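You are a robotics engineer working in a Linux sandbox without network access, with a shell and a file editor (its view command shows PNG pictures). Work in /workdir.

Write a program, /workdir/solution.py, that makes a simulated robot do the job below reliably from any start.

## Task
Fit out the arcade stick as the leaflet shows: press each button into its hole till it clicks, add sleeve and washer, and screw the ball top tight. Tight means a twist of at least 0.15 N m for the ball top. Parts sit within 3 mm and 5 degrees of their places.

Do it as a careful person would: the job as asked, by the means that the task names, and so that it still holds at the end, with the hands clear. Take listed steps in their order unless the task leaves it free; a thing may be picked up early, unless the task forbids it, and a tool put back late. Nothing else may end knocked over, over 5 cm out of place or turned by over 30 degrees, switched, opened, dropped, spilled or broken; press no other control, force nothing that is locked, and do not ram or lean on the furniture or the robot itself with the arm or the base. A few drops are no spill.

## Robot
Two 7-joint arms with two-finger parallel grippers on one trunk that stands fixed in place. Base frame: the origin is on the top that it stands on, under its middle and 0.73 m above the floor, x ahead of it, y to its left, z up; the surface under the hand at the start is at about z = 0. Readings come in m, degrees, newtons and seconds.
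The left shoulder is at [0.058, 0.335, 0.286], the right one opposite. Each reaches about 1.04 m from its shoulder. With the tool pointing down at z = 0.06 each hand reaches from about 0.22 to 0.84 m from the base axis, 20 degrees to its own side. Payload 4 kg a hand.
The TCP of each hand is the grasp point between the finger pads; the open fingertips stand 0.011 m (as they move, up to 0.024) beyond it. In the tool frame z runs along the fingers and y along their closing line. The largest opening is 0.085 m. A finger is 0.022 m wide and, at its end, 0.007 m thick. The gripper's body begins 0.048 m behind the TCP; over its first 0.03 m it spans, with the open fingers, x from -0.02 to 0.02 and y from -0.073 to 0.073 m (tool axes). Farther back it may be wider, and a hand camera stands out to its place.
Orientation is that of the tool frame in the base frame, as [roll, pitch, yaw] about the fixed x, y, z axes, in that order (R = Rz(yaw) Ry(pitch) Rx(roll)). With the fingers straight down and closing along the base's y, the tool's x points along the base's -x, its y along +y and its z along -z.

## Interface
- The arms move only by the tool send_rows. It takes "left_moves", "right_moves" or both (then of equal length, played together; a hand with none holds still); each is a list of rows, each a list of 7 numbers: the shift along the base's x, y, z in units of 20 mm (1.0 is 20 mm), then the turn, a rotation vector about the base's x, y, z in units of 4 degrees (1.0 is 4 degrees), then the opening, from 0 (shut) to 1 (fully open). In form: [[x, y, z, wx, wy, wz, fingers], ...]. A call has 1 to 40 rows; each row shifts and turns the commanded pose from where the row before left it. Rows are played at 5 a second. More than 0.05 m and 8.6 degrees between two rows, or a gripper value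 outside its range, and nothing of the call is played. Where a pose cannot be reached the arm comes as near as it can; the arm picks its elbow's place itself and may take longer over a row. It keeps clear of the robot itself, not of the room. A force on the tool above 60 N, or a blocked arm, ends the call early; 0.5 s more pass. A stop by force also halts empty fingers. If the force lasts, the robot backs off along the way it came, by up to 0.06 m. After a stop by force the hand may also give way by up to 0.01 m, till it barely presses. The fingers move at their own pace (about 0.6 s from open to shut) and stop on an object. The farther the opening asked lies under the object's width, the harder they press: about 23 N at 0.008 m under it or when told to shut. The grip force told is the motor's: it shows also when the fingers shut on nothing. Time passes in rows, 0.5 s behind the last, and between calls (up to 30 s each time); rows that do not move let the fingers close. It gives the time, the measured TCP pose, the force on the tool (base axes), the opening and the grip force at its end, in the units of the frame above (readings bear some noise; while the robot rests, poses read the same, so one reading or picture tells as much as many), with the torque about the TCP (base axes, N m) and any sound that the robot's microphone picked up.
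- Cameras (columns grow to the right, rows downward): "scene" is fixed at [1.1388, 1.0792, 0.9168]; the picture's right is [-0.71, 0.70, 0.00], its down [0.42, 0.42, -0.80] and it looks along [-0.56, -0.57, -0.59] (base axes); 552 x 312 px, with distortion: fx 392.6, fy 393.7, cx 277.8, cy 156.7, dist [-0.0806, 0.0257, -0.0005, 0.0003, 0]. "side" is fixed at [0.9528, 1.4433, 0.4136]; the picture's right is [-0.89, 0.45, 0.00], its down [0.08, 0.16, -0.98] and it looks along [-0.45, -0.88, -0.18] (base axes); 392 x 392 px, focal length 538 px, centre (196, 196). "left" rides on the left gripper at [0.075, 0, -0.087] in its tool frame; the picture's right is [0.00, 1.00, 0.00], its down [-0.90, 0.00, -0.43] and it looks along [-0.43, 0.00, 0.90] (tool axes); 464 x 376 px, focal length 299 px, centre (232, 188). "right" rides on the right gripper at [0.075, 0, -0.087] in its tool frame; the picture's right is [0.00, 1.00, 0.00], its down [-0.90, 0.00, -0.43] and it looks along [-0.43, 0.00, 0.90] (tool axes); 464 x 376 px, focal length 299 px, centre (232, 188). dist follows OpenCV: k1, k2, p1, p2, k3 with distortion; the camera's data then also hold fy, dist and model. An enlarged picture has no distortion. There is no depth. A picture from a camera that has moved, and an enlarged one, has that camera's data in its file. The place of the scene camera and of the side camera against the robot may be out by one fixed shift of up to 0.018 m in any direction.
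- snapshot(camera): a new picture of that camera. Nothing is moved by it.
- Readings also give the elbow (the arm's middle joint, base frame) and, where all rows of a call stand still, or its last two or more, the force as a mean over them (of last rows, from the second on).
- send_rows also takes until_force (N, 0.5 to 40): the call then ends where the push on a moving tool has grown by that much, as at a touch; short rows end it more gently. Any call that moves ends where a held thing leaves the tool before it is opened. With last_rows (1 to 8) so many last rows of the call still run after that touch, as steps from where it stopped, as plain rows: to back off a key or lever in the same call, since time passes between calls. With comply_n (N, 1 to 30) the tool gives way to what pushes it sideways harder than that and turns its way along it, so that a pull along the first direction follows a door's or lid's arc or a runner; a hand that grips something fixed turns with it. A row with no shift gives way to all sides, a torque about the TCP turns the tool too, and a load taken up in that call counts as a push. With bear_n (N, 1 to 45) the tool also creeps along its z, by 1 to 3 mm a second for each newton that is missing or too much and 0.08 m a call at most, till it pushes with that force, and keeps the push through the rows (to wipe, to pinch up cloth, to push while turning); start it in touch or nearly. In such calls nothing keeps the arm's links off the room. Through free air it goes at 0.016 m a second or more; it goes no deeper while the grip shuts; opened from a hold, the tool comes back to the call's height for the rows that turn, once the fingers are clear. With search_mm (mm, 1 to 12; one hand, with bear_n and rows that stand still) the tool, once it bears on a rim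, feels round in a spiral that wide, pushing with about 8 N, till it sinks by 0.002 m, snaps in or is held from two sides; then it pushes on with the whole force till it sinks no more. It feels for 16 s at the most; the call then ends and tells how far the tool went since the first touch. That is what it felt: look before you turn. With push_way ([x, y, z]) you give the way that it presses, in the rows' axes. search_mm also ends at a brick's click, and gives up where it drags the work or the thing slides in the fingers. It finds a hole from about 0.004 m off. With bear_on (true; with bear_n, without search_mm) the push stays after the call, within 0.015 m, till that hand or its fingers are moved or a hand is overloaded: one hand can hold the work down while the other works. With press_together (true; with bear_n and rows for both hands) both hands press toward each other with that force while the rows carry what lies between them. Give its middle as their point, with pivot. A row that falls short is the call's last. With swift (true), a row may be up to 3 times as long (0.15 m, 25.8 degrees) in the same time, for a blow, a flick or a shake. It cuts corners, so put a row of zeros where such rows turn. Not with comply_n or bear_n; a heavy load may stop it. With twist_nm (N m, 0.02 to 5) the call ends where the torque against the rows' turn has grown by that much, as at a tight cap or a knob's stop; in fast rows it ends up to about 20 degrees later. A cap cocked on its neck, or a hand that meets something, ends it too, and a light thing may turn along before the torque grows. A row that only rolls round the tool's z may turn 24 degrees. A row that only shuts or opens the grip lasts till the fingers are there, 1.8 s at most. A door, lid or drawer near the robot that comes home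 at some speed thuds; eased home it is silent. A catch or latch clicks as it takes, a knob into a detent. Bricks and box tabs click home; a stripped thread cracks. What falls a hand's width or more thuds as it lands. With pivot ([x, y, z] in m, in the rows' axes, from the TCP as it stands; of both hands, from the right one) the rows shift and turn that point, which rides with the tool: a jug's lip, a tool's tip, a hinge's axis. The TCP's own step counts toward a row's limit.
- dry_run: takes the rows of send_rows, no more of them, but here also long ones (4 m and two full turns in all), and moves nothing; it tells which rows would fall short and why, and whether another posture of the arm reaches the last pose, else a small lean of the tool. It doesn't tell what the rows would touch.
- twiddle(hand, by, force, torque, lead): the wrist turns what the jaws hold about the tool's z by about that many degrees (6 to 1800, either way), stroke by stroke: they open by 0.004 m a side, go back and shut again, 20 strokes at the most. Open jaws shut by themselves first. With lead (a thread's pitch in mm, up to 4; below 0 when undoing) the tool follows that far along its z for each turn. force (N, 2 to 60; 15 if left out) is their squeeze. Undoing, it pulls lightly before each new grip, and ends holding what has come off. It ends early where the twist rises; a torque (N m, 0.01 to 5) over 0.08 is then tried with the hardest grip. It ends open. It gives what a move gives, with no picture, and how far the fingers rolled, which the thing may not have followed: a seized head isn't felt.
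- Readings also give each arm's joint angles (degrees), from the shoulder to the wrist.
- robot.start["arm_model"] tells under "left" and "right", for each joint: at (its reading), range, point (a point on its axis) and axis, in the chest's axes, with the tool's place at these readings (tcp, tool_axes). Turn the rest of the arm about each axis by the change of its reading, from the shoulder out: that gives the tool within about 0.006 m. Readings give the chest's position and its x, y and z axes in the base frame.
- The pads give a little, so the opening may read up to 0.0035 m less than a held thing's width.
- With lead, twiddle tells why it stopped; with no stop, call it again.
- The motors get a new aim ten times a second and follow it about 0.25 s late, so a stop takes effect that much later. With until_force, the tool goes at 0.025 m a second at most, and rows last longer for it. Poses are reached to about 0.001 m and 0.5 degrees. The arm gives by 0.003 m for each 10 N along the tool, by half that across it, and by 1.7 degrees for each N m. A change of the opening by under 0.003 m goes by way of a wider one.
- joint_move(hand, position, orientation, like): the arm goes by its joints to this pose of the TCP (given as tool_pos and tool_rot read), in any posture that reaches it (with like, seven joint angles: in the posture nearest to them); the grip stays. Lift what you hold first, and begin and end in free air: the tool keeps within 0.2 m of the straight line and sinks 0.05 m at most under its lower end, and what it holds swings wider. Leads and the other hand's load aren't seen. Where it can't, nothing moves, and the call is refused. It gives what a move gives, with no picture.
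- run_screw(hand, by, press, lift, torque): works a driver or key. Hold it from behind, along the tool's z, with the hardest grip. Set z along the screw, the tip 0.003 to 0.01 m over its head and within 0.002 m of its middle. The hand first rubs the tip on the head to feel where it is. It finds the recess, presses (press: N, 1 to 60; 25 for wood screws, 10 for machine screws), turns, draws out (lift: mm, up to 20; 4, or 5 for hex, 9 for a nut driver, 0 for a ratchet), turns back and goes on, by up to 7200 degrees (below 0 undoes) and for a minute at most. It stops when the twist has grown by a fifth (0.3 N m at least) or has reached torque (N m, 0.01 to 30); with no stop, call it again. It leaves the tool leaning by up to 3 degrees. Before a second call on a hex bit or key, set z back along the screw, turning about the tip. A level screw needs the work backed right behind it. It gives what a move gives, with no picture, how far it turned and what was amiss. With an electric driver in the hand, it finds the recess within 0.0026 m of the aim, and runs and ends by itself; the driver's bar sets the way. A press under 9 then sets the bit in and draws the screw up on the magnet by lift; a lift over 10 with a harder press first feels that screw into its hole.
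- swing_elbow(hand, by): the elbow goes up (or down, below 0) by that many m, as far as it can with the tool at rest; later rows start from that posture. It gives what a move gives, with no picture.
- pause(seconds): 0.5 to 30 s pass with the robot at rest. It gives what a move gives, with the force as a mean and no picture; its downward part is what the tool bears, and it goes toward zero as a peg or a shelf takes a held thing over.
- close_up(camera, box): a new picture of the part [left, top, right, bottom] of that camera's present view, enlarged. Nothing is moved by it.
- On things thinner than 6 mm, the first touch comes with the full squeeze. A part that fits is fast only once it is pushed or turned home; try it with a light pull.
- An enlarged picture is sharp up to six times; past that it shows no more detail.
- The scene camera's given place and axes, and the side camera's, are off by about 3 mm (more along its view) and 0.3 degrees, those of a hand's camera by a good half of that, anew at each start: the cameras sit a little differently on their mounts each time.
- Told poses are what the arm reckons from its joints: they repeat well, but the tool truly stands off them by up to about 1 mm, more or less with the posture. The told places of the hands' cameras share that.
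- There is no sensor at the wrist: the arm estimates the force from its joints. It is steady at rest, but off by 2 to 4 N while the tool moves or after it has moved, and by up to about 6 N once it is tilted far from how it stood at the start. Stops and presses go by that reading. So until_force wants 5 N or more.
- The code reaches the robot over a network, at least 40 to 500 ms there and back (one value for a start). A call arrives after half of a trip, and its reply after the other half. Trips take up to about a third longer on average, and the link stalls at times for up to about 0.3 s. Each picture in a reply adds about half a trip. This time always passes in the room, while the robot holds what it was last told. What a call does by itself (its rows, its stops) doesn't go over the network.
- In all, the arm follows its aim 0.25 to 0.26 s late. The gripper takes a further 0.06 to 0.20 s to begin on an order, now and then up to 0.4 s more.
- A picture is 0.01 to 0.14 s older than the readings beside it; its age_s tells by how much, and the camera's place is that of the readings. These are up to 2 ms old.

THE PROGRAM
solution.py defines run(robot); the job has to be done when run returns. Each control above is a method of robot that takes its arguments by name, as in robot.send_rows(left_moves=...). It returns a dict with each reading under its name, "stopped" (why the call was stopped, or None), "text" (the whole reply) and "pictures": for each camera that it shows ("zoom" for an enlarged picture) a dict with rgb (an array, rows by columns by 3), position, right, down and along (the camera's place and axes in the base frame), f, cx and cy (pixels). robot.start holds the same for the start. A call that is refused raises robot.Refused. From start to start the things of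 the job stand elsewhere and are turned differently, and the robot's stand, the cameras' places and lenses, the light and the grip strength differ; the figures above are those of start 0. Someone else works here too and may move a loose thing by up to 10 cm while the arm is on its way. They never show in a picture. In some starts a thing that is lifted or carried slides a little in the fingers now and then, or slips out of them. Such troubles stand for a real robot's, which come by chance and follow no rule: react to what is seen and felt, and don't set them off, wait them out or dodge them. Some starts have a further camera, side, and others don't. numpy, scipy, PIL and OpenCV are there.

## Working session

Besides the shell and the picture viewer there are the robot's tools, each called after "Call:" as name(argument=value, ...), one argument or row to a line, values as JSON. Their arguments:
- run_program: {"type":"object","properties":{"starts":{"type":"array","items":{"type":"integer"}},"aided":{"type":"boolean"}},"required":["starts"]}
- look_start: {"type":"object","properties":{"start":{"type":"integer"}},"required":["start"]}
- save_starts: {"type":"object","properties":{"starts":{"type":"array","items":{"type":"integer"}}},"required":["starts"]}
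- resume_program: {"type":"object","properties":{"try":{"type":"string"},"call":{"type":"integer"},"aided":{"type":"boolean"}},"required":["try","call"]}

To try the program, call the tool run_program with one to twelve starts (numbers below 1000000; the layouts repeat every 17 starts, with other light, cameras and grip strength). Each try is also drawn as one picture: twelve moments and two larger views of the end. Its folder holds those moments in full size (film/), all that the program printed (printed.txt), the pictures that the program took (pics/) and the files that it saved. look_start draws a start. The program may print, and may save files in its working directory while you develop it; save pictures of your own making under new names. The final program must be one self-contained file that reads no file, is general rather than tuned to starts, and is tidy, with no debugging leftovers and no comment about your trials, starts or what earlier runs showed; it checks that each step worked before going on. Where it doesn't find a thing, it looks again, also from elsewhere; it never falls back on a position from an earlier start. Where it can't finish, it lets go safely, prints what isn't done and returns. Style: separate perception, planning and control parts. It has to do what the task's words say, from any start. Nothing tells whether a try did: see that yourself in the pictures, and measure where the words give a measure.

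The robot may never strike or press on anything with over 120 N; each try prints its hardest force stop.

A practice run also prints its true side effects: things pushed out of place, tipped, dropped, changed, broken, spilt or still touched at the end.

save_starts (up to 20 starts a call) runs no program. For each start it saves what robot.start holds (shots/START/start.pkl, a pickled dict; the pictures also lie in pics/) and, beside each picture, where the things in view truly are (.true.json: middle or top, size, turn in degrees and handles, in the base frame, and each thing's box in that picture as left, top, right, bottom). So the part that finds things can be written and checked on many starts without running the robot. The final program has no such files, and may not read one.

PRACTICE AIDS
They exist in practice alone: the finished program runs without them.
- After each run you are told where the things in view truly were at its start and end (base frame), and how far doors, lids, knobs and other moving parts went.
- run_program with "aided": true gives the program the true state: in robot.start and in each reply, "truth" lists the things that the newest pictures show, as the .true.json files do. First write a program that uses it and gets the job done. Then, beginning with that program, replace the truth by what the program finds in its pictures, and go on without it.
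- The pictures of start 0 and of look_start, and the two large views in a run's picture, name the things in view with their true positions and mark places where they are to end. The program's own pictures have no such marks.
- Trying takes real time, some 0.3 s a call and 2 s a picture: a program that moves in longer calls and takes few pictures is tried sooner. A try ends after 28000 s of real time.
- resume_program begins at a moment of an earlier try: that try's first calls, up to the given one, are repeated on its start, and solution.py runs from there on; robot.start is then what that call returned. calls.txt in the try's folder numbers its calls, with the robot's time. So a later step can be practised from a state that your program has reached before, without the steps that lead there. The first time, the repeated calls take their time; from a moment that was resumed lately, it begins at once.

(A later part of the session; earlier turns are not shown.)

```bash
cd /workdir && cat src/22_edges.py src/24_parts.py
```

```text
def circle(centre, axis, radius, spacing):
    """Points on a circle, and its tangents there."""
    angles = np.linspace(0, 2 * np.pi, max(12, int(2 * np.pi * radius / spacing)), endpoint=False)
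    out = np.column_stack([np.cos(angles), np.sin(angles)]) @ frame_about(axis)[:, :2].T
    return centre + radius * out, np.cross(axis, out)


def behind_part(points, eye, part, shrink=0.0001):
    """Which points the part hides from the eye."""
    if part.shape is BALL:
        return segment_distance(part.centre, points, eye) < BALL.radius - shrink
    start, way = part.frame.to_local(points), (eye - points) @ part.frame.R + 1e-9
    nearest = -np.sum(start[:, :2] * way[:, :2], 1) / np.sum(way[:, :2] ** 2, 1)
    hidden = np.zeros(len(points), bool)
    for a, b in part.shape.walls:
        ends = np.sort((np.array([a[1] + 2e-5, b[1] - 2e-5]) - start[:, 2:]) / way[:, 2:])
        t = np.clip(nearest, np.maximum(ends[:, 0], 0), ends[:, 1])
        hidden |= (t >= 0) & (t < 1) & (length(start[:, :2] + t[:, None] * way[:, :2]) < min(a[0], b[0]) - shrink)
    return hidden


def outline(part, view, spacing):
    """Points and tangents of the edges of a part that the view can see."""
    to_eye = view.eye - part.centre
    if part.shape is BALL:
        share = BALL.radius / length(to_eye)
        pieces = [circle(part.centre + to_eye * share ** 2, unit(to_eye), BALL.radius * np.sqrt(1 - share ** 2), spacing)]
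    else:
        pieces = [circle(part.centre + h * part.axis, part.axis, r, spacing) for r, h in part.shape.rims]
        across = to_eye - part.axis * (to_eye @ part.axis)
        for (r, low), (other_r, high) in part.shape.walls:
            if r == other_r and high - low > 0.002 and length(across) > 3 * r:
                foreshortened = (high - low) * length(across) / length(to_eye)
                heights = np.linspace(low, high, int(foreshortened / spacing) + 2)[1:-1, None]
                share = r / length(across)
                for side in (-1, 1):
                    out = share * unit(across) + side * np.sqrt(1 - share ** 2) * np.cross(part.axis, unit(across))
                    pieces.append((part.centre + r * out + heights * part.axis, np.tile(part.axis, (len(heights), 1))))
    points, tangents = (np.concatenate(x) for x in zip(*pieces))
    seen = ~behind_part(points, view.eye, part) & view.sees(points, 0.001)
    return points[seen], tangents[seen]


def colour_slopes(rgb, blur):
    """Slopes along x and y of the three colours, on a scale on which shade makes little difference."""
    image = cv2.GaussianBlur(np.log(rgb + 14), (0, 0), blur)
    grey = image.mean(2, keepdims=True)
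    image = grey + 2 * (image - grey)
    return [cv2.Sobel(image, -1, *order, scale=1 / 8) for order in ((1, 0), (0, 1))]


def across_edges(view, points, tangents, offsets):
    """For each point on a curve: the direction across the curve, and the pixels at these offsets along it."""
    normals = unit(np.cross(points - view.eye, tangents))
    return normals, view.project(points[:, None] + offsets[:, None] * normals[:, None])


def shown_length(view, points, tangents):
    return length(np.cross(unit(points - view.eye), tangents))


def nearest_peaks(strength, offsets, floor):
    """For each row of strengths: the offset of the peak that best fits, and how far to trust it."""
    left, middle, right = strength[:, :-2], strength[:, 1:-1], strength[:, 2:]
    trust = np.where((middle > left) & (middle >= right), middle ** 2 / (middle ** 2 + floor ** 2), 0)
    merit = trust * np.abs(middle) ** 0.25 * np.exp(-1.5 * (offsets[1:-1] / offsets[-1]) ** 2)
    best = np.arange(len(strength)), merit.argmax(1)
    left, middle, right = left[best], middle[best], right[best]
    fraction = np.clip(0.5 * (right - left) / np.maximum(2 * middle - left - right, 1e-9), -0.5, 0.5)
    return offsets[1:-1][best[1]] + fraction * (offsets[1] - offsets[0]), trust[best] * (middle > 0)


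def robust_step(jacobian, misses, trust, scale, prior, drift):
    """A least-squares step that heeds large misses little and keeps the sum of steps near zero."""
    step = np.zeros(len(prior))
    for _ in range(4):
        weights = trust / (1 + ((misses - jacobian @ step) / scale) ** 2) / (3 * scale) ** 2
        normal = (jacobian.T * weights) @ jacobian + np.diag(prior ** -2.0)
        step = np.linalg.solve(normal, jacobian.T @ (weights * misses) - drift / prior ** 2)
    return step


def edge_misses(view, points, tangents, width):
    """How far the nearest colour edge lies from each point of a curve."""
    offsets = np.linspace(-width, width, 25)
    normals, pixels = across_edges(view, points, tangents, offsets)
    way = unit(pixels[:, -1] - pixels[:, 0])[:, None, None]
    gx, gy = (sample(slope, pixels) for slope in view.slopes)
    across, along = (np.sum(g ** 2, -1) for g in (gx * way[..., 0] + gy * way[..., 1],
                                                   gy * way[..., 0] - gx * way[..., 1]))
    misses, trust = nearest_peaks(np.sqrt(np.maximum(across - 3 * along, 0)), offsets, view.grain)
    return normals, misses, trust


def refine_part(views, part, widths=(1.6, 1.2, 0.8, 0.6, 0.4), slack=0.006, tilt_slack=0.15):
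    """Moves a part till its edges lie on those in the pictures. Widths are search ranges in mm."""
    drift, prior = np.zeros(6), np.repeat([slack, tilt_slack], 3)
    for width in np.array(widths) / 1000:
        rows = []
        for view in views:
            points, tangents = outline(part, view, 0.001)
            if len(points) > 20:
                normals, misses, trust = edge_misses(view, points, tangents, width)
                rows.append(np.column_stack([normals, np.cross(points - part.centre, normals), misses, trust,
                                             shown_length(view, points, tangents)]))
        if not rows:
            return Part(part.kind, part.centre, part.axis)
        rows = np.concatenate(rows)
        step = robust_step(rows[:, :6], rows[:, 6], rows[:, 7] * rows[:, 8], width / 3, prior, drift)
        drift += step
        part = Part(part.kind, part.centre + step[:3], turn(step[3:]) @ part.axis)
    hits = rows[:, 7] * np.exp(-((rows[:, 6] - rows[:, :6] @ step) / 0.00025) ** 2)
    part.score, part.evidence = np.average(hits, weights=rows[:, 8]), (hits - 0.3) @ rows[:, 8] / len(views)
    return part


# Hues from and to, in degrees, and the least saturation.
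HUES = dict(red=(-14, 12, 0.5), ball=(-14, 12, 0.5), start=(13, 27, 0.68), yellow=(35, 66, 0.55),
            green=(100, 170, 0.25), blue=(195, 255, 0.25))
CLOTH_HUE = (24, 35, 0.63)


def hsv(rgb):
    return cv2.split(cv2.cvtColor(np.asarray(rgb, np.float32) + 3, cv2.COLOR_RGB2HSV))


def ramp(value, zero, one):
    return np.clip((value - zero) / (one - zero), 0, 1)


def hue_map(rgb, low, high, least):
    hue, saturation, _ = hsv(rgb)
    return ((hue - low) % 360 < high - low) * ramp(saturation, least - 0.06, least + 0.06)


def colour_maps(view, pixel):
    """For each kind, how well each pixel has its colour and stands out, from 0 to 1; pixel is a pixel's width."""
    rgb = cv2.GaussianBlur(view.rgb, (0, 0), 0.7)
    small = cv2.resize(rgb, None, fx=pixel / 0.003, fy=pixel / 0.003, interpolation=cv2.INTER_AREA)
    usual = cv2.medianBlur(np.pad(small.astype(np.uint8), ((13, 13), (13, 13), (0, 0)), "reflect"), 27)
    usual = cv2.resize(usual[13:-13, 13:-13], tuple(view.size)).astype(np.float32)
    unusual = ramp(np.abs(np.log((rgb + 10) / (usual + 10))).max(2), 0.1, 0.3)
    maps = {kind: hue_map(rgb, *hues) * unusual for kind, hues in HUES.items()}
    (_, saturation, value), (_, usual_saturation, usual_value) = hsv(rgb), hsv(usual)
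    pale = np.maximum(ramp(saturation / (usual_saturation + 0.01), 0.85, 0.6) * ramp(value / usual_value, 0.55, 0.9),
                      ramp(rgb.min(2) / usual_value, 1.3, 1.8))
    dark = ramp(value / usual_value, 0.7, 0.3) * ramp(saturation - usual_saturation, 0.35, 0.0)
    return dict(maps, white=pale, sleeve=dark, washer=dark)


def spot_parts(view, height):
    """For each kind, the places at about this height where the picture has a blob of its colour, the best first."""
    pixel = view.pixel_width(view.on_plane(view.centre, height * UP))
    if not 0 < pixel < 0.004:
        return {}
    ring = circle(np.zeros(3), UP, 0.03, 0.015)[0][:, :2] / pixel
    spots = {}
    for kind, colour in colour_maps(view, pixel).items():
        size = 0.5 * SHAPES[kind].radius / pixel
        blobs = cv2.GaussianBlur(colour * view.open_pixels, (0, 0), size)
        peaks = np.argwhere((blobs == ndimage.maximum_filter(blobs, int(3 * size))) & (blobs > 0.2))[:, ::-1]
        around = np.sort(sample(cv2.GaussianBlur(colour, (0, 0), size), peaks[:, None] + ring), 1)[:, -5:].mean(1)
        strength = sample(blobs, peaks) - around
        order = [k for k in np.argsort(-strength) if strength[k] > 0.17 and view.inside(peaks[k], 0.012 / pixel)]
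        spots[kind] = [p for p in view.on_plane(peaks[order], height * UP) if 0.1 < view.depth(p) < 0.7]
    return spots


def resting_guesses(view, kind, near, floor):
    """The ways in which a part may rest on the floor: upright, leaning on an edge, lying or on its head."""
    shape, axes = SHAPES[kind], [UP]
    if shape is not BALL:
        axes += [direction(azimuth, 17) for azimuth in range(0, 360, 30)]
    if shape not in (BALL, WASHER):
        axes += [direction(azimuth, shape.lying_tilt) for azimuth in range(0, 360, 8)] + [-UP]
    guesses = []
    for axis in axes:
        part = Part(kind, np.zeros(3), axis)
        middle = view.on_plane(view.project(near), (floor + part.middle[2] - part.lowest) * UP)
        guesses.append(Part(kind, middle - part.middle, axis))
    return guesses


def search_part(view, guesses, reach, colour):
    """Slides each guess across the picture by up to reach; gives those that fit best, the best first."""
    pixel = view.pixel_width(guesses[0].middle)
    shrink = min(1.0, pixel / 0.0005)
    rgb, colour = (cv2.resize(x, None, fx=shrink, fy=shrink, interpolation=cv2.INTER_AREA) for x in (view.rgb, colour))
    gx, gy = colour_slopes(rgb, 0.7)
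    slope = gx + 1j * gy
    edges = ndimage.gaussian_filter(np.sum(slope ** 2, 2) / (np.sum(np.abs(slope) ** 2, 2) + 0.04 ** 2), 1.0)
    half = int(reach * shrink / pixel)

    def patches(image, pixels):
        u, v = np.clip((pixels + 0.5) * shrink, 0, np.array(image.shape[::-1]) - 1).astype(int).T
        return np.lib.stride_tricks.sliding_window_view(np.pad(image, half), (2 * half + 1,) * 2)[v, u]

    found = []
    for guess in guesses:
        points, tangents = outline(guess, view, 0.002)
        if len(points) < 12:
            continue
        pixels = across_edges(view, points, tangents, np.array([0, 0.001]))[1]
        weights = shown_length(view, points, tangents)
        wanted = weights * (unit(pixels[:, 1] - pixels[:, 0]) @ [1, -1j]) ** 2
        match = np.tensordot(wanted, patches(edges, pixels[:, 0]), 1).real / np.sqrt(weights.sum())
        match += 2 * patches(colour, view.project(0.85 * points[::5] + 0.15 * guess.middle)).mean(0)
        row, column = np.unravel_index(match.argmax(), match.shape)
        there = view.project(guess.centre) + (np.array([column, row]) - half) / shrink
        found.append((match.max(), Part(guess.kind, view.on_plane(there, guess.centre, view.axes[2]), guess.axis)))
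    return [part for _, part in sorted(found, key=lambda pair: -pair[0])]


def colour_share(view, part, colour):
    """How much of a part's face in the picture has its colour."""
    points = outline(part, view, 0.002)[0]
    if len(points) < 12:
        return 0.0
    face = np.zeros(colour.shape, np.uint8)
    cv2.fillConvexPoly(face, cv2.convexHull(view.project(points).astype(np.int32)), 1)
    return np.average(colour, weights=face * view.open_pixels + 1e-9)


def match_part(view, guesses, reach):
    """The part near one of the guesses whose edges the picture bears out best, or None."""
    if not view.inside(view.project(guesses[0].middle), -50) or not 0.04 < view.depth(guesses[0].middle) < 0.8:
        return None
    kind = guesses[0].kind
    ranked = search_part(view, guesses, reach, colour_maps(view, view.pixel_width(guesses[0].middle))[kind])
    tries = [p for p in ranked if p.tilt < 45][:3] + [p for p in ranked if p.tilt >= 45][:4]
    tries += [p for p in ranked if p.tilt < 1 and p not in tries]
    parts = [refine_part([view], p) for p in tries]
    return max([p for p in parts if p.score > (0.42 if kind in HUES else 0.5)], key=lambda p: p.evidence, default=None)


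def has_own_colour(view, part):
    maps = colour_maps(view, view.pixel_width(part.middle))
    if part.kind in HUES:
        return colour_share(view, part, maps[part.kind]) > 0.25
    vivid = np.max([maps[kind] for kind in ("red", "green", "blue", "yellow")], 0)
    return colour_share(view, part, maps[part.kind]) > 0.25 and colour_share(view, part, vivid) < 0.3


def identify_part(view, kind, near, floor, hint=None):
    """The part that a close-up shows at a blob of the kind's colour, or None. hint is a pose to try as well."""
    kinds = next((pair for pair in (("red", "ball"), ("sleeve", "washer")) if kind in pair), (kind,))
    parts = [match_part(view, resting_guesses(view, k, near, floor), 0.016) for k in kinds]
    parts += [match_part(view, [hint], 0.008)] if hint else []
    return max([p for p in parts if p and has_own_colour(view, p)], key=lambda p: p.evidence, default=None)


def match_held(view, held):
    """Where the part sits in the fingers, in the tool frame, or None. It may have slid or swung between the pads."""
    guesses = [Part(held.kind, held.centre, turn([0, np.radians(swing), 0]) @ held.axis).out_of_frame(view.tool)
               for swing in ((0,) if held.shape is BALL else (0, 7, -7, 15, -15, 25, -25, 36, -36))]
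    part = match_part(view, guesses, 0.008)
    return part and part.in_frame(view.tool)


def find_hole(view, ball):
    """The ball's axis, if its dark threaded hole shows in the picture, else None."""
    to_eye = unit(view.eye - ball.centre)
    tilts, azimuths = np.meshgrid(np.arange(1, 73, 1.5), np.arange(0, 360, 2))
    ways = direction(azimuths.ravel(), tilts.ravel()).T @ frame_about(to_eye).T
    across = unit(np.cross(ways, to_eye))
    red = cv2.GaussianBlur(view.rgb[..., 0], (0, 0), 1.0) + 8

    def redness(degrees):
        angles = np.linspace(0, 2 * np.pi, 10, endpoint=False)[:, None, None]
        out = np.cos(angles) * across + np.sin(angles) * np.cross(ways, across)
        points = ball.centre + BALL.radius * (0.94 * ways + np.sin(np.radians(degrees)) * out)
        return np.sort(sample(red, view.project(points)), 0)

    darkness = np.log(redness(14)[1] / np.maximum(redness(6)[-2], redness(2)[-1]))
    darkness *= view.sees(ball.centre + BALL.radius * ways, 0.004)
    if darkness.max() < 0.45:
        return None
    close = (darkness > 0.8 * darkness.max()) & (angle_between(ways, ways[darkness.argmax()]) < 10)
    return -unit(ways[close].mean(0))
```

```bash
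cd /workdir && cat src/26_scene.py; sed -n 1,290p src/30_planning.py
```

```text
def table_grid(low, high, cell):
    x, y = np.meshgrid(np.arange(low[0], high[0], cell), np.arange(low[1], high[1], cell), indexing="ij")
    return np.stack([x, y, np.zeros_like(x)], -1)


def place_pattern(evidence, grid, points, weights, yaws):
    """Tries a pattern of weighted points all over a grid at these yaws (degrees).

    evidence(points) gives what the pictures show at points in space. Returns (score, pose) for each yaw.
    """
    cell = grid[1, 0, 0] - grid[0, 0, 0]
    margin = int(length(points[:, :2]).max() / cell) + 2
    heights, layer = np.unique(points[:, 2].round(4), return_inverse=True)
    layers = [np.pad(evidence(grid + z * UP).astype(np.float32), margin) for z in heights]
    rows, columns = grid.shape[:2]
    found = []
    for yaw in yaws:
        R = turn(np.radians(yaw) * UP)
        score = np.zeros((rows, columns), np.float32)
        for k, (i, j), weight in zip(layer, np.rint((points @ R.T)[:, :2] / cell).astype(int) + margin, weights):
            cv2.scaleAdd(layers[k][i:i + rows, j:j + columns], float(weight), score, score)
        found.append((score.max() / np.abs(weights).sum(), Pose(grid.reshape(-1, 3)[score.argmax()], R)))
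    return sorted(found, key=lambda pair: -pair[0])


def contrast(view, fine, coarse, full):
    """Brightness against the surroundings, from -1 to 1; a ratio of exp(full) counts in full."""
    grey = np.log(view.rgb.min(2) + 10)
    return np.clip((cv2.GaussianBlur(grey, (0, 0), fine) - cv2.GaussianBlur(grey, (0, 0), coarse)) / full, -1, 1)


def find_leaflet(views):
    """The leaflet's frame, from its dark drawings on white, or None."""
    u, v = (x.ravel() for x in np.meshgrid(np.arange(10, 420, 16), np.arange(12, 260, 18)))
    dark = sum(d * ((u > left) & (u < right) & (v > low) & (v < high)) for left, right, low, high, d in LEAFLET_DRAWINGS)
    points = (np.outer(u - 210, [1, 0, 0]) + np.outer(v, unit(LEAFLET_TOP))) / 1000
    images = [contrast(view, 1.5, 14, 0.25) for view in views]

    def evidence(where):
        return sum(view.read(image, where) for view, image in zip(views, images))

    found = place_pattern(evidence, table_grid((-0.1, -0.7), (1.1, 1.0), 0.008), points, dark.mean() - dark,
                          range(-180, 1, 3))
    score, pose = found[0]
    rival = next(s for s, other in found if angle_between(other.R[:, 0], pose.R[:, 0]) > 25)
    return pose if score > 0.25 and score > 1.25 * rival else None


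def ring_points(spacing):
    """Points and tangents on the printed rings, in the case's frame, but not where two rings meet."""
    points, tangents = (np.concatenate(x) for x in zip(*(circle(np.r_[x, y, 0], UP, r, spacing) for x, y, r in RINGS)))
    apart = np.abs(length(points[:, None, :2] - RINGS[:, :2]) - RINGS[:, 2])
    keep = np.sort(apart, 1)[:, 1] > 0.003
    return points[keep], tangents[keep]


def guess_case(view):
    """Rough frames of the case, from the white lines on its dark panel; the best first."""
    rings = ring_points(0.008)[0]
    rim = np.concatenate([np.linspace(a, b, 16) for a, b in (((-1, -1), (1, -1)), ((1, -1), (1, 1)),
                                                              ((1, 1), (-1, 1)), ((-1, 1), (-1, -1)))])
    flat = np.concatenate([rings[:, :2], rim * (CASE_HALF - 0.002), rim * (CASE_HALF - 0.009),
                           np.repeat(RINGS[2:, :2], 3, 0) + np.tile([[0.008, 0], [-0.004, 0.007], [-0.004, -0.007]], (8, 1))])
    weights = np.r_[np.ones(len(rings) + len(rim)), -np.ones(len(rim)), np.full(24, -2.0)]
    image = contrast(view, 1.5, 6, 0.3)
    below = view.on_plane(view.centre, PANEL_HEIGHT * UP)
    found = place_pattern(lambda where: view.read(image, where), table_grid(below - 0.36, below + 0.36, 0.003),
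                          np.column_stack([flat, np.full(len(flat), PANEL_HEIGHT)]), weights, range(0, 360, 3))
    rival = next(pair for pair in found if angle_between(pair[1].R[:, 0], found[0][1].R[:, 0]) > 20)
    return [(score, pose.shifted(PANEL_HEIGHT * UP)) for score, pose in (found[0], rival)]


def ring_misses(view, case, width, covers):
    """How far the white rings lie from where the case's frame puts them; covers are parts that may hide them."""
    points, tangents = ring_points(0.002)
    points, tangents = case.to_world(points), tangents @ case.R.T
    seen = view.sees(points, 0.003)
    for part in covers:
        seen &= ~behind_part(points, view.eye, part, -0.0006)
    offsets = np.linspace(-width - 0.001, width + 0.001, 29)
    normals, pixels = across_edges(view, points[seen], tangents[seen], offsets)
    pixel = view.pixel_width(case.p)
    lines = sample(contrast(view, max(0.7, 0.0003 / pixel), max(2.0, 0.0012 / pixel), 2.0), pixels)
    return (points[seen], normals, *nearest_peaks(lines, offsets, 0.02))


# How far a fit may move the case (shift and turn) and the camera on its mount (shift and turn).
FINDING = np.array([0.01, 0.01, 0.003, 0.03, 0.03, 0.1] + [1e-7] * 6)
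TRACKING = np.array([0.004, 0.004, 0.0006, 0.003, 0.003, 0.01] + [1e-7] * 6)
CALIBRATING = np.r_[FINDING[:6], [0.002] * 3, [0.004] * 3]


def fit_case(views, case, mount, prior, covers=(), widths=(4, 3, 2, 1, 0.6)):
    """Moves the case, and the camera's mount if the prior lets it, till the rings lie on those in the pictures.

    Returns the case's frame, the mount and the share of the rings that was found.
    """
    drift = np.zeros(12)
    for width in np.array(widths) / 1000:
        rows = []
        for view in views:
            view.remount(mount)
            points, normals, misses, trust = ring_misses(view, case, width, covers)
            rows.append(np.column_stack([normals, np.cross(points - case.p, normals), -normals @ view.axes.T,
                                         np.cross(points - view.eye, normals) @ view.axes.T, misses, trust]))
        rows = np.concatenate(rows)
        if len(rows) < (16 if prior is TRACKING else 100):
            return case, mount, 0.0
        step = robust_step(rows[:, :12], rows[:, 12], rows[:, 13], width / 4, prior, drift)
        drift += step
        case, mount = Pose(case.p + step[:3], turn(step[3:6]) @ case.R), mount + step[6:]
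    return case, mount, np.mean(rows[:, 13] * (np.abs(rows[:, 12] - rows[:, :12] @ step) < 0.0004))


def find_case(view, mount):
    """The case's frame, if the picture shows its panel, else None."""
    for score, guess in guess_case(view):
        if score > 0.38:
            case, _, share = fit_case([view], guess, mount, FINDING)
            if share > 0.45:
                return case
    return None


def map_table(view):
    """Spots on the table that are covered by cloth, and spots around which it is plain, hence bare and level."""
    below = view.on_plane(view.centre, np.zeros(3))
    grid = table_grid(below - 0.3, below + 0.3, 0.004) + MAT_THICKNESS * UP
    seen = view.sees(grid, 0.006) & (view.depth(grid) < 0.6)
    rgb = sample(cv2.GaussianBlur(view.rgb, (0, 0), 1.0), view.project(grid))
    cloth = ndimage.binary_opening((hue_map(rgb, *CLOTH_HUE) > 0.5) & seen, iterations=6)
    slope = length(np.concatenate(colour_slopes(rgb, 0.5), 2))
    plain = ndimage.binary_erosion(seen & (slope < 0.06) & ~ndimage.binary_dilation(cloth, iterations=8),
                                   np.ones((11, 11)))
    return [list(grid[::5, ::5][mask[::5, ::5], :2]) for mask in (cloth, plain)]


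# ======================================================================================
# Planning
# ======================================================================================

HOVER = 0.108           # the hand and its load travel above this height, which clears the things on the table
MAX_SLANT = 62          # degrees that the tool may point away from straight down
APPROACH_PLAY = 0.011   # how much wider than a part the fingers stand when they come for it
RELEASE_PLAY = 0.005    # and when they let go of it


@dataclass(frozen=True)
class Fitting:
    """Heights of a part's grip point over the panel on its way in."""
    entry: float        # where it first meets its hole or the shaft
    caught: float       # where it can no longer miss
    releases: tuple     # where it may be let go, the best first


BUTTON_FITTING = Fitting(0.0255, 0.0200, (0.007, 0.0105, 0.014, 0.018))
FITTINGS = {BIG_BUTTON: BUTTON_FITTING, START_BUTTON: BUTTON_FITTING,
            SLEEVE: Fitting(0.060, 0.046, (0.019, 0.027, 0.035)),
            WASHER: Fitting(0.036, 0.024, (0.007, 0.012, 0.018)),
            BALL: Fitting(0.051, 0.0492, (0.044,))}


def spin(axis, angles):
    """Rotation matrices about one axis, for many angles."""
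    k = np.cross(np.eye(3), axis)
    angles = np.asarray(angles, float)[..., None, None]
    return np.eye(3) + np.sin(angles) * k + (1 - np.cos(angles)) * (k @ k)


def apply(R, v):
    return np.einsum("...ij,...j->...i", R, v)


class Chain:
    """Kinematics of one arm, for many postures at once."""
    SWIVELS = np.radians(np.arange(-100, 101, 20))

    def __init__(self, model, chest):
        self.limits = np.radians(model["range"])
        self.points = chest.to_world(model["point"])
        self.axes = unit(model["axis"]) @ chest.R.T
        self.tcp = chest.to_world(model["tcp"])
        self.tool = chest.R @ Rotation.from_matrix(np.transpose(model["tool_axes"])).as_matrix()
        straight = self.forward(-np.radians(model["at"])[None])
        self.tcp, self.tool, self.points, self.axes = (x[0] for x in straight)
        self.signs = np.sign([a[2] if i % 2 == 0 else a[1] for i, a in enumerate(self.axes)])
        self.shoulder = self.points[1]

    def forward(self, q):
        """TCP, tool axes, joint points and joint axes of the postures q."""
        R, t = np.tile(np.eye(3), (len(q), 1, 1)), np.zeros((len(q), 3))
        points, axes = [], []
        for i in range(7):
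            points.append(R @ self.points[i] + t)
            axes.append(R @ self.axes[i])
            R = R @ spin(self.axes[i], q[:, i])
            t = points[-1] - R @ self.points[i]
        return R @ self.tcp + t, R @ self.tool, np.stack(points, 1), np.stack(axes, 1)

    def pose(self, q):
        p, R, _, _ = self.forward(q[None])
        return Pose(p[0], R[0])

    def track(self, q, p, R, steps=4):
        """Takes the postures q to the poses (p, R) by least joint motion; tells which arrive."""
        for step in range(steps + 1):
            tcp, tool, points, axes = self.forward(q)
            twist = 0.5 * np.cross(tool, R, axis=1).sum(2)
            error = np.concatenate([p - tcp, 0.3 * twist], 1)
            if step < steps:
                J = np.concatenate([np.cross(axes, tcp[:, None] - points), 0.3 * axes], 2)
                normal = J.transpose(0, 2, 1) @ J + 2e-5 * np.eye(6)
                dq = (J @ np.linalg.solve(normal, error[..., None]))[..., 0]
                q = q + dq * np.minimum(1, 0.4 / (np.abs(dq).max(1, keepdims=True) + 1e-9))
        return q, length(error) < 5e-4

    def slack(self, q):
        """Degrees left to the nearest joint limit; a stretched elbow counts as a limit."""
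        room = np.degrees(np.minimum(q - self.limits[:, 0], self.limits[:, 1] - q))
        bend = np.degrees(q[:, 3])
        room[:, 3] = np.minimum(bend - 14, 3 * (np.degrees(self.limits[3, 1]) - bend))
        return room.min(1)

    def solve(self, p, R):
        """Postures that reach the poses (p, R), and for each the number of its pose."""
        upper, fore = np.diff(self.points[[1, 3, 5], 2])
        reach = p - R[:, :, 2] * (self.tcp[2] - self.points[5, 2]) - self.shoulder
        index = np.repeat(np.flatnonzero((length(reach) > 0.22) & (length(reach) < upper + fore)),
                          len(self.SWIVELS))
        if not len(index):
            return np.zeros((0, 7)), index
        swivel = np.resize(self.SWIVELS, len(index))[:, None]
        span, n = length(reach[index])[:, None], unit(reach[index])
        side = unit(np.cross(UP, n))
        out = np.cos(swivel) * np.cross(n, side) + np.sin(swivel) * side
        along = (upper ** 2 - fore ** 2 + span ** 2) / (2 * span)
        z = (along * n + np.sqrt(np.maximum(upper ** 2 - along ** 2, 0)) * out) / upper
        y = np.cross(out, n)
        arm = np.stack([np.cross(y, z), y, z], 2)
        bend = np.arccos(np.clip((span[:, 0] ** 2 - upper ** 2 - fore ** 2) / (2 * upper * fore), -1, 1))
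        wrist = (arm @ spin([0.0, 1.0, 0.0], bend)).transpose(0, 2, 1) @ R[index] @ self.tool.T
        q = np.concatenate([np.column_stack([self._zyz(arm, a), bend, self._zyz(wrist, b)])
                            for a in (1, -1) for b in (1, -1)]) * self.signs
        index = np.tile(index, 4)
        keep = self.slack(q) > -10
        q, arrived = self.track(q[keep], p[index[keep]], R[index[keep]], 3)
        good = arrived & (self.slack(q) > 3)
        return q[good], index[keep][good]

    @staticmethod
    def _zyz(M, sign):
        return np.column_stack([np.arctan2(sign * M[:, 1, 2], sign * M[:, 0, 2]),
                                sign * np.arccos(np.clip(M[:, 2, 2], -1, 1)),
                                np.arctan2(sign * M[:, 2, 1], -sign * M[:, 2, 0])])

    def links(self, q):
        """Shoulder, elbow, wrist, the root of the gripper, the TCP and the camera of each posture."""
        tcp, tool, points, _ = self.forward(q)
        return np.stack([points[:, 1], points[:, 3], points[:, 5], tcp - 0.11 * tool[:, :, 2], tcp,
                         tcp + tool @ np.array([0.07, 0.0, -0.12])], 1)

    @cached_property
    def rest_postures(self):
        """Postures with the hand near the shoulder and well over the table."""
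        azimuth, radius, height, yaw, pitch = (x.ravel() for x in np.meshgrid(
            np.sign(self.shoulder[1]) * np.arange(-60, 121, 20), (0.2, 0.27, 0.35), (0.19, 0.26, 0.34),
            (-90, 0, 90, 180), (0, 25)))
        p = self.shoulder * [1, 1, 0] + radius[:, None] * direction(azimuth, 0 * azimuth + 90).T + height[:, None] * UP
        q = self.solve(p, tool_axes(azimuth + yaw, pitch))[0]
        return q[self.slack(q) > 8]


def box_distance(local, low, high):
    d = np.maximum(low - local, local - high)
    return length(np.maximum(d, 0)) + np.minimum(d.max(-1), 0)


def cylinder_distance(points, base, axis, radius, bottom, top):
    offset = points - base
    h = offset @ axis
    out = np.sqrt(np.maximum(np.einsum("...i,...i", offset, offset) - h * h, 0)) - radius
    over = np.maximum(bottom - h, h - top)
    return np.hypot(np.maximum(out, 0), np.maximum(over, 0)) + np.minimum(np.maximum(out, over), 0)


def segment_distance(points, a, b):
    t = np.clip(np.sum((points - a) * (b - a), -1) / np.sum((b - a) ** 2, -1), 0, 1)
    return length(points - a - t[..., None] * (b - a))


def outside_hull(spots, corners):
    """How far spots (x, y) lie outside the convex hull of others; below 0 inside."""
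    hull = cv2.convexHull(np.array(corners, np.float32))[:, 0].astype(float)
    outward = unit(np.roll(hull, -1, 0) - hull)[:, ::-1] * [1, -1]
    return (spots @ outward.T - np.sum(hull * outward, 1)).max(-1)


def part_distance(points, part):
    if part.shape is BALL:
        return length(points - part.centre) - BALL.radius
    return np.min([cylinder_distance(points, part.centre, part.axis, max(a[0], b[0]), a[1], b[1])
                   for a, b in part.shape.walls], 0)


def hand_spheres(gap):
    """Spheres (x, y, z, radius) that cover the gripper and its camera, in the tool frame."""
    y, z = gap / 2, tip_reach(gap)
    finger = [(x, y + dy, z - dz, 0.0) for x in (-FINGER_HALF_WIDTH, 0.0, FINGER_HALF_WIDTH)
              for dy, dz in ((0, 0), (0.007, 0), (0.0135, 0.007))]
    finger += [(x, y + 0.0065, z - dz, 0.007) for x in (-0.005, 0.005) for dz in (0.016, 0.026, 0.036)]
    finger += [(0, y + 0.015, z - 0.055, 0.02), (0, (y + 0.065) / 2, -0.05, 0.023), (0, 0.054, -0.078, 0.023)]
    finger = np.array(finger)
    body = [(0, 0, -0.075, 0.03), (0, 0, -0.115, 0.04), (0, 0, -0.155, 0.042), (-0.04, 0, -0.1, 0.026),
            (0.079, 0, -0.1, 0.028), (0.05, 0, -0.115, 0.016),
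            (0.06, -0.028, -0.153, 0.024), (0.06, 0.028, -0.153, 0.024)]
    return np.concatenate([finger, finger * [1, -1, 1, 1], body])


def load_spheres(held):
    """Spheres that cover a held part, in the tool frame."""
    shape = held.shape
    if shape in (BALL, WASHER):
        return np.array([[*held.centre, shape.radius]])
    heights = np.linspace(shape.bottom + 0.6 * shape.radius, shape.top - 0.5 * shape.radius, 3)
    return np.array([[*(held.centre + h * held.axis), 1.15 * shape.radius] for h in heights])


def place_spheres(p, R, spheres):
    return p[:, None] + np.einsum("nij,kj->nki", R, spheres[:, :3])


def lowest_point(p, R, spheres):
    return (place_spheres(p, R, spheres)[..., 2] - spheres[:, 3]).min(1)


class Obstacles:
    """Distance to all that one arm must not touch. Things known only roughly are padded."""

    def __init__(self, world, own, other_links, parts, floor=MAT_THICKNESS):
        self.world, self.own, self.other_links, self.parts, self.floor = world, own, other_links, parts, floor

    def without(self, part):
        others = [p for p in self.parts if p.kind != part.kind or length(p.centre - part.centre) > 0.012]
        return Obstacles(self.world, self.own, self.other_links, others, self.floor)

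    def with_floor(self, height):
        return Obstacles(self.world, self.own, self.other_links, self.parts, height)

    def robot(self, points):
        """The post between the arms and the other arm."""
        a = self.other_links
        found = [cylinder_distance(points, np.zeros(3), UP, 0.051, 0.0, 0.09),
                 box_distance(points, np.array([-0.11, -0.036, 0.075]), np.array([0.074, 0.036, 0.125])),
                 segment_distance(points, np.array([0.0, 0.0, 0.11]), np.array([-0.24, 0.0, 1.05])) - 0.05,
                 segment_distance(points, a[0] * [1, 1, 0], a[0]) - 0.07,
                 segment_distance(points, a[0], a[1]) - 0.085, segment_distance(points, a[1], a[2]) - 0.08,
                 segment_distance(points, a[2], a[3]) - 0.075, segment_distance(points, a[3], a[4]) - 0.095,
                 length(points - a[5]) - 0.08]
        return np.min(found, 0)

    def room(self, points):
        """The table, the leaflet's stand, the wall with its shelf behind it, and the next workplace."""
        found = points[..., 2] - self.floor
        if self.world.leaflet is None:
            return found
        local = self.world.leaflet.to_local(points)
        slope = unit(LEAFLET_TOP)
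        sheet = local[..., 2] * slope[1] - local[..., 1] * slope[2]
        stand = np.max([sheet, np.abs(local[..., 0]) - LEAFLET_HALF_WIDTH, local[..., 2] - LEAFLET_TOP[2]], 0)
        shelf = box_distance(local, np.array([-9, -0.04, 0.63]), np.array([9, 9, 9]))
        brackets = box_distance(local, np.array([-9, 0.14, 0.5]), np.array([9, 9, 9]))
        neighbour = box_distance(local, np.array([0.7, -9, -9]), np.array([9, 9, 0.28]))
        return np.min([found, stand - 0.008, 0.175 - local[..., 1], shelf, brackets, neighbour], 0)

    def things(self, points):
        """The case with its shaft and the parts; beyond 0.06 m the distance to a part is not told."""
        world, found = self.world, np.full(points.shape[:-1], np.inf)
        if world.case is not None:
            local = world.case.to_local(points)
            found = np.minimum(box_distance(local, np.r_[-CASE_HALF, -PANEL_HEIGHT], np.r_[CASE_HALF, 0]),
                               cylinder_distance(local, np.r_[RINGS[STICK, :2], 0], UP, 0.0045, 0, STUD_TOP))
        for part in self.parts:
            near = (np.abs(points - part.centre) < 0.1).all(-1)
            found[near] = np.minimum(found[near], part_distance(points[near], part))
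        return found

    def cloth(self, points):
        """A rough distance to the heap of cloth, which is soft and only better avoided."""
        if len(self.world.cloth) < 8:
            return np.full(points.shape[:-1], np.inf)
        return np.maximum(0.45 * points[..., 2] + 0.9 * outside_hull(points[..., :2], self.world.cloth),
                          points[..., 2] - 0.11)

    def clearance(self, points, radii):
        """Least distance from each row of spheres to anything."""
        found = np.minimum(np.minimum(self.robot(points), self.room(points)), self.things(points))
        return (found - radii).min(-1)

    def hand_clearance(self, p, R, spheres):
        points = place_spheres(p, R, spheres)
        column = segment_distance(points, self.own.shoulder * [1, 1, 0], self.own.shoulder) - 0.062
        return np.minimum(self.clearance(points, spheres[:, 3]), (column - spheres[:, 3]).min(-1))

    def arm_clearance(self, q):
        links = self.own.links(q)
        points = np.concatenate([links[:, [i]] + t[:, None] * (links[:, [i + 1]] - links[:, [i]])
                                 for i, t in enumerate((np.linspace(0.3, 1, 6), np.linspace(0.2, 1, 5),
                                                        np.array([0.25, 0.5])))], 1)
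        found = np.minimum(self.robot(points), self.room(points))
        found = np.minimum(found, points[..., 2] - 0.1)
        return np.minimum(found.min(1) - 0.048, segment_distance(links[:, 5], links[:, 0], links[:, 1]) - 0.095)

    def posture_clearance(self, q, spheres):
        p, R, _, _ = self.own.forward(q)
        return np.minimum(self.hand_clearance(p, R, spheres), self.arm_clearance(q))


@dataclass
class Reach:
    """A way to bring the tool to a pose: the posture over it, from where it goes straight in."""
    cost: float
    hover: np.ndarray
    pose: Pose
    clearance: float
    index: int      # of the pose among those offered
```

```bash
cd /workdir && sed -n 291,566p src/30_planning.py
```

```text
def travel_time(a, b):
    return np.degrees(np.abs(a - b)).max(-1) / 20


def rank_reaches(obstacles, q_now, p, R, back, spheres, cost=0.0, need=0.001, count=6):
    """The best ways to reach one of the poses (p, R), each from a hover at p + back."""
    if not len(p):
        return []
    chain = obstacles.own
    back, cost = np.broadcast_to(back, p.shape), np.broadcast_to(cost, len(p))
    clear = obstacles.hand_clearance(p, R, spheres)
    index = np.flatnonzero(clear > need)
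    if back.any():
        for share in (0.15, 0.35, 0.65, 1.0):
            index = index[obstacles.hand_clearance(p[index] + share * back[index], R[index], spheres) > need]
    softness = (obstacles.cloth(place_spheres(p, R, spheres)) - spheres[:, 3]).min(1)
    cost = cost + 150 * np.maximum(0.012 - clear, 0) + 60 * np.maximum(0.01 - softness, 0)
    index = index[np.argsort(cost[index], kind="stable")]
    for batch in np.array_split(index, max(1, len(index) // 150)):
        hover, which = chain.solve(p[batch] + back[batch], R[batch])
        which = batch[which]
        if not len(which):
            continue
        q, arrived = chain.track(hover, p[which], R[which])
        slack = np.minimum(chain.slack(hover), chain.slack(q))
        room = np.minimum(obstacles.arm_clearance(hover), obstacles.arm_clearance(q))
        elbow = chain.links(q)[:, 1, 2]
        wrist = np.degrees(np.minimum(np.abs(q[:, 5]), np.abs(hover[:, 5])))
        total = (cost[which] + 0.25 * travel_time(hover, q_now) + 0.15 * np.maximum(18 - slack, 0)
                 + 40 * np.maximum(0.05 - room, 0) + 3 * np.maximum(0.58 - elbow, 0)
                 + 0.08 * np.maximum(20 - wrist, 0) + 0.5 * travel_time(hover, q))
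        good = np.flatnonzero(arrived & (slack > 4) & (room > 0.004))
        good = good[np.argsort(total[good])]
        good = good[np.sort(np.unique(which[good], return_index=True)[1])][:count]
        if len(good):
            return [Reach(total[k], hover[k], Pose(p[i], R[i]), clear[i], i) for k, i in zip(good, which[good])]
    return []


def tool_axes(yaw, pitch):
    """Fingers down, the camera looking toward yaw, then tipped that way by pitch (degrees)."""
    return spin(UP, np.radians(yaw)) @ spin([0.0, 1.0, 0.0], -np.radians(pitch)) @ np.diag([-1.0, 1.0, -1.0])


def plan_route(obstacles, start, goal, spheres, rng):
    """Postures that lead from start to goal along straight lines in joint space, or None."""
    chain = obstacles.own
    ends = np.array([start, goal])
    at_ends = obstacles.posture_clearance(ends, spheres)
    end_p, end_R, _, _ = chain.forward(ends)

    def is_free(a, b):
        q = np.linspace(a, b, 3 + int(np.degrees(np.abs(a - b)).max() / 1.5))
        p = chain.forward(q)[0]
        if p[:, 2].min() < min(p[0, 2], p[-1, 2]) - 0.04 or segment_distance(p, p[0], p[-1] + 1e-6).max() > 0.17:
            return False
        need = np.min([np.full(len(q), 0.014)] + [at_ends[k] - 0.002 + 0.03 * np.abs(q - ends[k]).max(1)
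                                                  for k in (0, 1)], 0)
        return (obstacles.posture_clearance(q, spheres) > need).all()

    if is_free(start, goal):
        return [goal]
    rises = np.repeat([0.03, 0.06, 0.1, 0.16], 2)
    lifted, arrived = chain.track(np.tile(ends, (4, 1)), np.tile(end_p, (4, 1)) + rises[:, None] * UP,
                                  np.tile(end_R, (4, 1, 1)), 6)
    nodes = np.concatenate([ends, lifted[arrived & (chain.slack(lifted) > 2)]])
    between = np.linspace(start, goal, 7)[1:-1]
    raised, arrived = chain.track(between, chain.forward(between)[0] * [1, 1, 0] + (end_p[:, 2].max() + 0.03) * UP,
                                  chain.forward(between)[1], 6)
    nodes = np.concatenate([nodes, between, raised[arrived & (chain.slack(raised) > 2)]])
    blocked = {(0, 1)}
    free = set()
    for spread in (0.0, 0.25, 0.5, 0.9):
        if spread:
            extra = start + rng.random((250, 1)) * (goal - start) + rng.normal(0, spread, (250, 7))
            extra = extra[(chain.slack(extra) > 5) & (chain.forward(extra)[1][:, 2, 2] < -0.3)]
            nodes = np.concatenate([nodes, extra[obstacles.posture_clearance(extra, spheres) > 0.025][:30]])
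        usable = np.r_[True, True, obstacles.posture_clearance(nodes[2:], spheres) > min(0.014, at_ends.min())]
        cost = (travel_time(nodes[:, None], nodes[None]) + 1.2) * np.outer(usable, usable)
        cost += 3 * chain.forward(nodes)[0][:, 2] * (cost > 0)
        for _ in range(120):
            for i, j in blocked:
                cost[i, j] = cost[j, i] = 0
            distance, previous = dijkstra(cost, indices=0, return_predecessors=True)
            if not np.isfinite(distance[1]):
                break
            path = [1]
            while path[0] != 0:
                path.insert(0, previous[path[0]])
            for edge in zip(path, path[1:]):
                if edge not in free and not is_free(nodes[edge[0]], nodes[edge[1]]):
                    blocked.add(edge)
                    break
                free.add(edge)
            else:
                return list(nodes[path[1:]])
    return None


def plan_views(obstacles, q_now, target, distances, spheres, slant=0.0, earlier=()):
    """Ways to aim the hand's camera at a point, about slant degrees off the vertical, unlike the earlier views."""
    yaw, pitch, distance = (x.ravel() for x in np.meshgrid(np.arange(0, 360, 20), np.arange(-26, 50, 12), distances))
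    R = tool_axes(yaw, pitch)
    along = R @ CAMERA_AXES[2]
    p = target - along * distance[:, None] - R @ CAMERA_PLACE
    cost = 0.06 * np.abs(angle_between(along, -UP) - slant) + 15 * np.abs(distance - distances[0])
    for view in earlier:
        cost = cost + 0.08 * np.maximum(1.3 * slant - angle_between(along, view.axes[2]), 0)
        cost = cost + 0.04 * np.maximum(90 - angle_between(R[:, :, 1], view.axes[0]), 0)
    return rank_reaches(obstacles.with_floor(HOVER - 0.025), q_now, p, R, np.zeros(3), spheres, cost, need=0.025)


def plan_parking(obstacles, q_now, work, other_shoulder):
    """Postures in which this arm is out of the other's way to the work, the best first; it stays if it may."""
    chain = obstacles.own
    q = np.concatenate([q_now[None], chain.rest_postures])
    links = chain.links(q)
    body = np.concatenate([links[:, 1:], (links[:, 1:] + links[:, :-1]) / 2], 1)[..., :2]
    apart = np.min([segment_distance(body, other_shoulder[:2], spot[:2]).min(1) for spot in work], 0)
    cost = 0.3 * travel_time(q, q_now) + 3 * length(links[:, 4] - links[0, 4]) - 25 * np.minimum(apart, 0.24)
    near = np.argsort(cost)[:2500]
    room = obstacles.with_floor(HOVER + 0.02).posture_clearance(q[near], hand_spheres(FULL_GAP))
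    room[near == 0] = 0.07
    order = np.argsort(cost[near] - 20 * np.minimum(room, 0.07))
    return np.concatenate([q[near[order[room[order] > 0.02][:6]]], q[:1]])


def rise_to_hover(p, R, spheres):
    return np.maximum(HOVER - lowest_point(p, R, spheres), 0.045)[:, None]


def plain_grip(kind, lean):
    """A part as it sits in the fingers, in the tool frame, when the tool leans from its axis by some degrees."""
    shape = SHAPES[kind]
    return Part(kind, (tip_reach(shape.width) - shape.bite) * UP, UP @ tool_axes(0, lean))


@dataclass
class Grasp:
    reach: Reach
    held: Part      # as it will sit in the fingers
    low: bool       # the fingertips have to go down to the floor


def plan_grasps(obstacles, q_now, part, lean, noise):
    """Ways to grip a part with the tool leaning from its axis; noise(n) gives n costs that vary the choice."""
    shape, floor = part.shape, obstacles.world.floor_under(part)
    R = part.frame.R @ tool_axes(np.arange(0, 360, 10), lean)
    R = R[(angle_between(R[:, :, 2], -UP) < MAX_SLANT) & (np.abs(R[:, 2, 1]) < 0.37)]
    p = part.centre - R[:, :, 2] * (tip_reach(shape.width) - shape.bite)
    spheres = np.concatenate([hand_spheres(shape.width + APPROACH_PLAY), hand_spheres(shape.width)[:9]])
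    padded = spheres + np.outer(spheres[:, 3] > 0.01, [0, 0, 0, 0.004])
    rise = np.maximum(floor + 0.002 - lowest_point(p, R, padded), 0)
    p = p + rise[:, None] * (UP - R[:, :, 1] * R[:, 2, 1:2]) / (1 - R[:, 2, 1:2] ** 2)
    grip = np.einsum("nji,nj->ni", R, part.centre - p + 0.0016 * UP * (rise[:, None] > 0))
    keep = (grip[:, 2] < tip_reach(shape.width) + 0.0005 * (shape is SLEEVE) - 0.0004) & (np.abs(grip[:, 0]) < 0.008)
    p, R, rise, grip = (np.concatenate([x[keep]] * 2) for x in (p, R, rise, grip))
    slanted = np.arange(len(p)) >= len(p) / 2
    way = np.where(slanted[:, None], R[:, :, 2] / R[:, 2:, 2], UP)
    cost = 0.015 * angle_between(R[:, :, 2], -UP) + 3 * np.abs(R[:, 2, 1]) + 2 * slanted + noise(len(p))
    reaches = rank_reaches(obstacles.with_floor(-0.02), q_now, p, R, way * rise_to_hover(p, R, spheres),
                           hand_spheres(shape.width + APPROACH_PLAY), cost + 0.04 * abs(lean), need=0.0012)
    return [Grasp(r, Part(part.kind, grip[r.index], part.axis @ r.pose.R), rise[r.index] > 0) for r in reaches]


def plan_pick(obstacles, q_now, part, max_lean, can_follow, noise):
    """The best grasps of a part among those after which can_follow(held, posture) finds a way on."""
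    found = []
    for size in (x for x in (0, 10, 19, 29, 45, 57, 72, 87, 102, 117, 132) if x <= max_lean):
        for lean in {size, -size}:
            grasps = plan_grasps(obstacles, q_now, part, lean, noise)
            if grasps and can_follow(grasps[0].held, grasps[0].reach.hover):
                found += grasps
        if any(g.reach.clearance > 0.0035 and g.reach.cost < 8 for g in found):
            break
    return sorted(found, key=lambda g: g.reach.cost)[:6]


def blindness(world, p, R):
    """A cost for poses over the case from which the hand's camera sees few of the printed rings."""
    rings = world.case.to_world(RINGS * [1, 1, 0])
    x = (np.einsum("nji,nkj->nki", R, rings - p[:, None]) - CAMERA_PLACE) @ CAMERA_AXES.T
    in_sight = (np.abs(x[..., 0]) < 0.7 * x[..., 2]) & (np.abs(x[..., 1] + 0.2 * x[..., 2]) < 0.4 * x[..., 2])
    return 0.3 * np.maximum(3 - in_sight.sum(1), 0)


def plan_carry(obstacles, q_now, held, centres, costs, frame, tilt, need, drawback):
    """Ways to bring the held part's grip point to one of the centres, its axis tilted from the frame's z.

    drawback(p, R) gives a further cost for each pose of the tool.
    """
    down = tool_axes(0, 0)
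    R = np.concatenate([frame @ spin(UP, np.radians(np.arange(0, 360, 12)))
                        @ align(down @ held.axis, direction(azimuth, tilt)) @ down
                        for azimuth in ((0, 180) if tilt else (0,))])
    R = R[angle_between(R[:, :, 2], -UP) < MAX_SLANT]
    p = (np.reshape(centres, (-1, 1, 3)) - R @ held.centre).reshape(-1, 3)
    R, costs = np.tile(R, (len(centres), 1, 1)), np.repeat(costs, len(R))
    spheres = hand_spheres(held.shape.width + RELEASE_PLAY)
    back = UP * rise_to_hover(p, R, np.concatenate([spheres, load_spheres(held)]))
    return rank_reaches(obstacles, q_now, p, R, back, spheres, costs + drawback(p, R), need)


def plan_insertion(obstacles, q_now, held, step):
    if angle_between(held.axis, -UP) > held.shape.max_lean + 6:
        return []
    world, heights = obstacles.world, np.array(FITTINGS[held.shape].releases)
    return plan_carry(obstacles, q_now, held, [world.home(step, h).centre for h in heights],
                      250 * (heights - heights[0]), world.case.R, 0, 0.002,
                      lambda p, R: blindness(world, p + 0.03 * UP, R))


def pose_for(held, target, R):
    """The tool's pose, turned least from R, that puts the held part on the target."""
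    R = align(R @ held.axis, target.axis) @ R
    return Pose(target.centre - R @ held.centre, R)


def release_pose(obstacles, q_now, held, step, R):
    """The lowest pose on the way in at which the opened fingers touch nothing, or None."""
    for height in FITTINGS[held.shape].releases:
        pose = pose_for(held, obstacles.world.home(step, height), R)
        p, axes = pose.p[None], pose.R[None]
        q, arrived = obstacles.own.track(q_now[None], p, axes, 6)
        if (obstacles.hand_clearance(p, axes, hand_spheres(held.shape.width + RELEASE_PLAY))[0] > 0.0012
                and arrived[0] and obstacles.own.slack(q)[0] > 2):
            return pose
    return None


def free_spots(obstacles, near, shoulders):
    """Level spots with room around them and in easy reach from one of the shoulders, and a cost for each."""
    world = obstacles.world
    spots = np.unique(np.round(np.reshape(world.level, (-1, 2)) / 0.002), axis=0) * 0.002
    spots = spots[outside_hull(spots, world.table) < 0.005]
    spots = np.concatenate([spots, [near[:2]]])
    points = np.column_stack([spots, np.full(len(spots), 0.02)])
    room = np.min([obstacles.things(points), obstacles.cloth(points) + 0.02, obstacles.robot(points) - 0.04], 0)
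    strain = np.min([np.abs(length(spots - s[:2]) - 0.45) for s in shoulders], 0)
    cost = 4 * length(spots - near[:2]) + 60 * np.maximum(0.055 - room, 0) + 25 * np.maximum(strain - 0.15, 0)
    cost[-1] += 3
    chosen = []
    for k in np.argsort(cost):
        if room[k] > 0.022 and strain[k] < 0.26 and all(length(spots[k] - spots[j]) > 0.03 for j in chosen):
            chosen.append(k)
    return spots[chosen[:14]], cost[chosen[:14]]


def plan_put_down(obstacles, q_now, held, shoulders, tilt):
    """Ways to set the held part down, upright if the tilt is 0, else on its side, for an arm to take it again."""
    spots, costs = free_spots(obstacles, obstacles.own.pose(q_now).p, shoulders)
    height = MAT_THICKNESS - Part(held.kind, np.zeros(3), direction(0, tilt)).lowest

    def next_grasp(p, R):
        """A lying part is taken next with the hand leaning toward its head."""
        way = unit(0.8 * (R @ held.axis) + UP)
        hand = (p + R @ held.centre)[:, None] + np.array([0.08, 0.13, 0.2, 0.31])[:, None] * way[:, None]
        strain = np.min([np.abs(length(hand[:, -1, :2] - s[:2]) - 0.48) for s in shoulders], 0)
        cramped = np.maximum(-obstacles.clearance(hand, np.array([0.045, 0.07, 0.07, 0.07])), 0)
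        return (tilt > 0) * (30 * np.maximum(strain - 0.12, 0) + 100 * cramped)

    return plan_carry(obstacles.with_floor(-0.005), q_now, held, np.column_stack([spots, np.full(len(spots), height)]),
                      costs, np.eye(3), tilt, 0.005, next_grasp)


def plan_press(obstacles, q_now, button):
    """Ways to set the shut fingertips on the middle of a button."""
    yaw, lean = (x.ravel() for x in np.meshgrid(np.arange(0, 360, 15), (0, 10, -10, 20, -20)))
    R = button.frame.R @ tool_axes(yaw, lean)
    low_edge = -np.sign(R[:, :, 0] @ button.axis) * 0.009 * (lean != 0)
    tips = np.column_stack([low_edge, 0 * low_edge, np.full(len(R), tip_reach(0))])
    p = button.centre + button.axis * button.shape.top - apply(R, tips)
    cost = 0.15 * np.abs(lean) + blindness(obstacles.world, p + 0.05 * UP, R)
    return rank_reaches(obstacles.without(button), q_now, p, R, 0.05 * UP, hand_spheres(0), cost)
```

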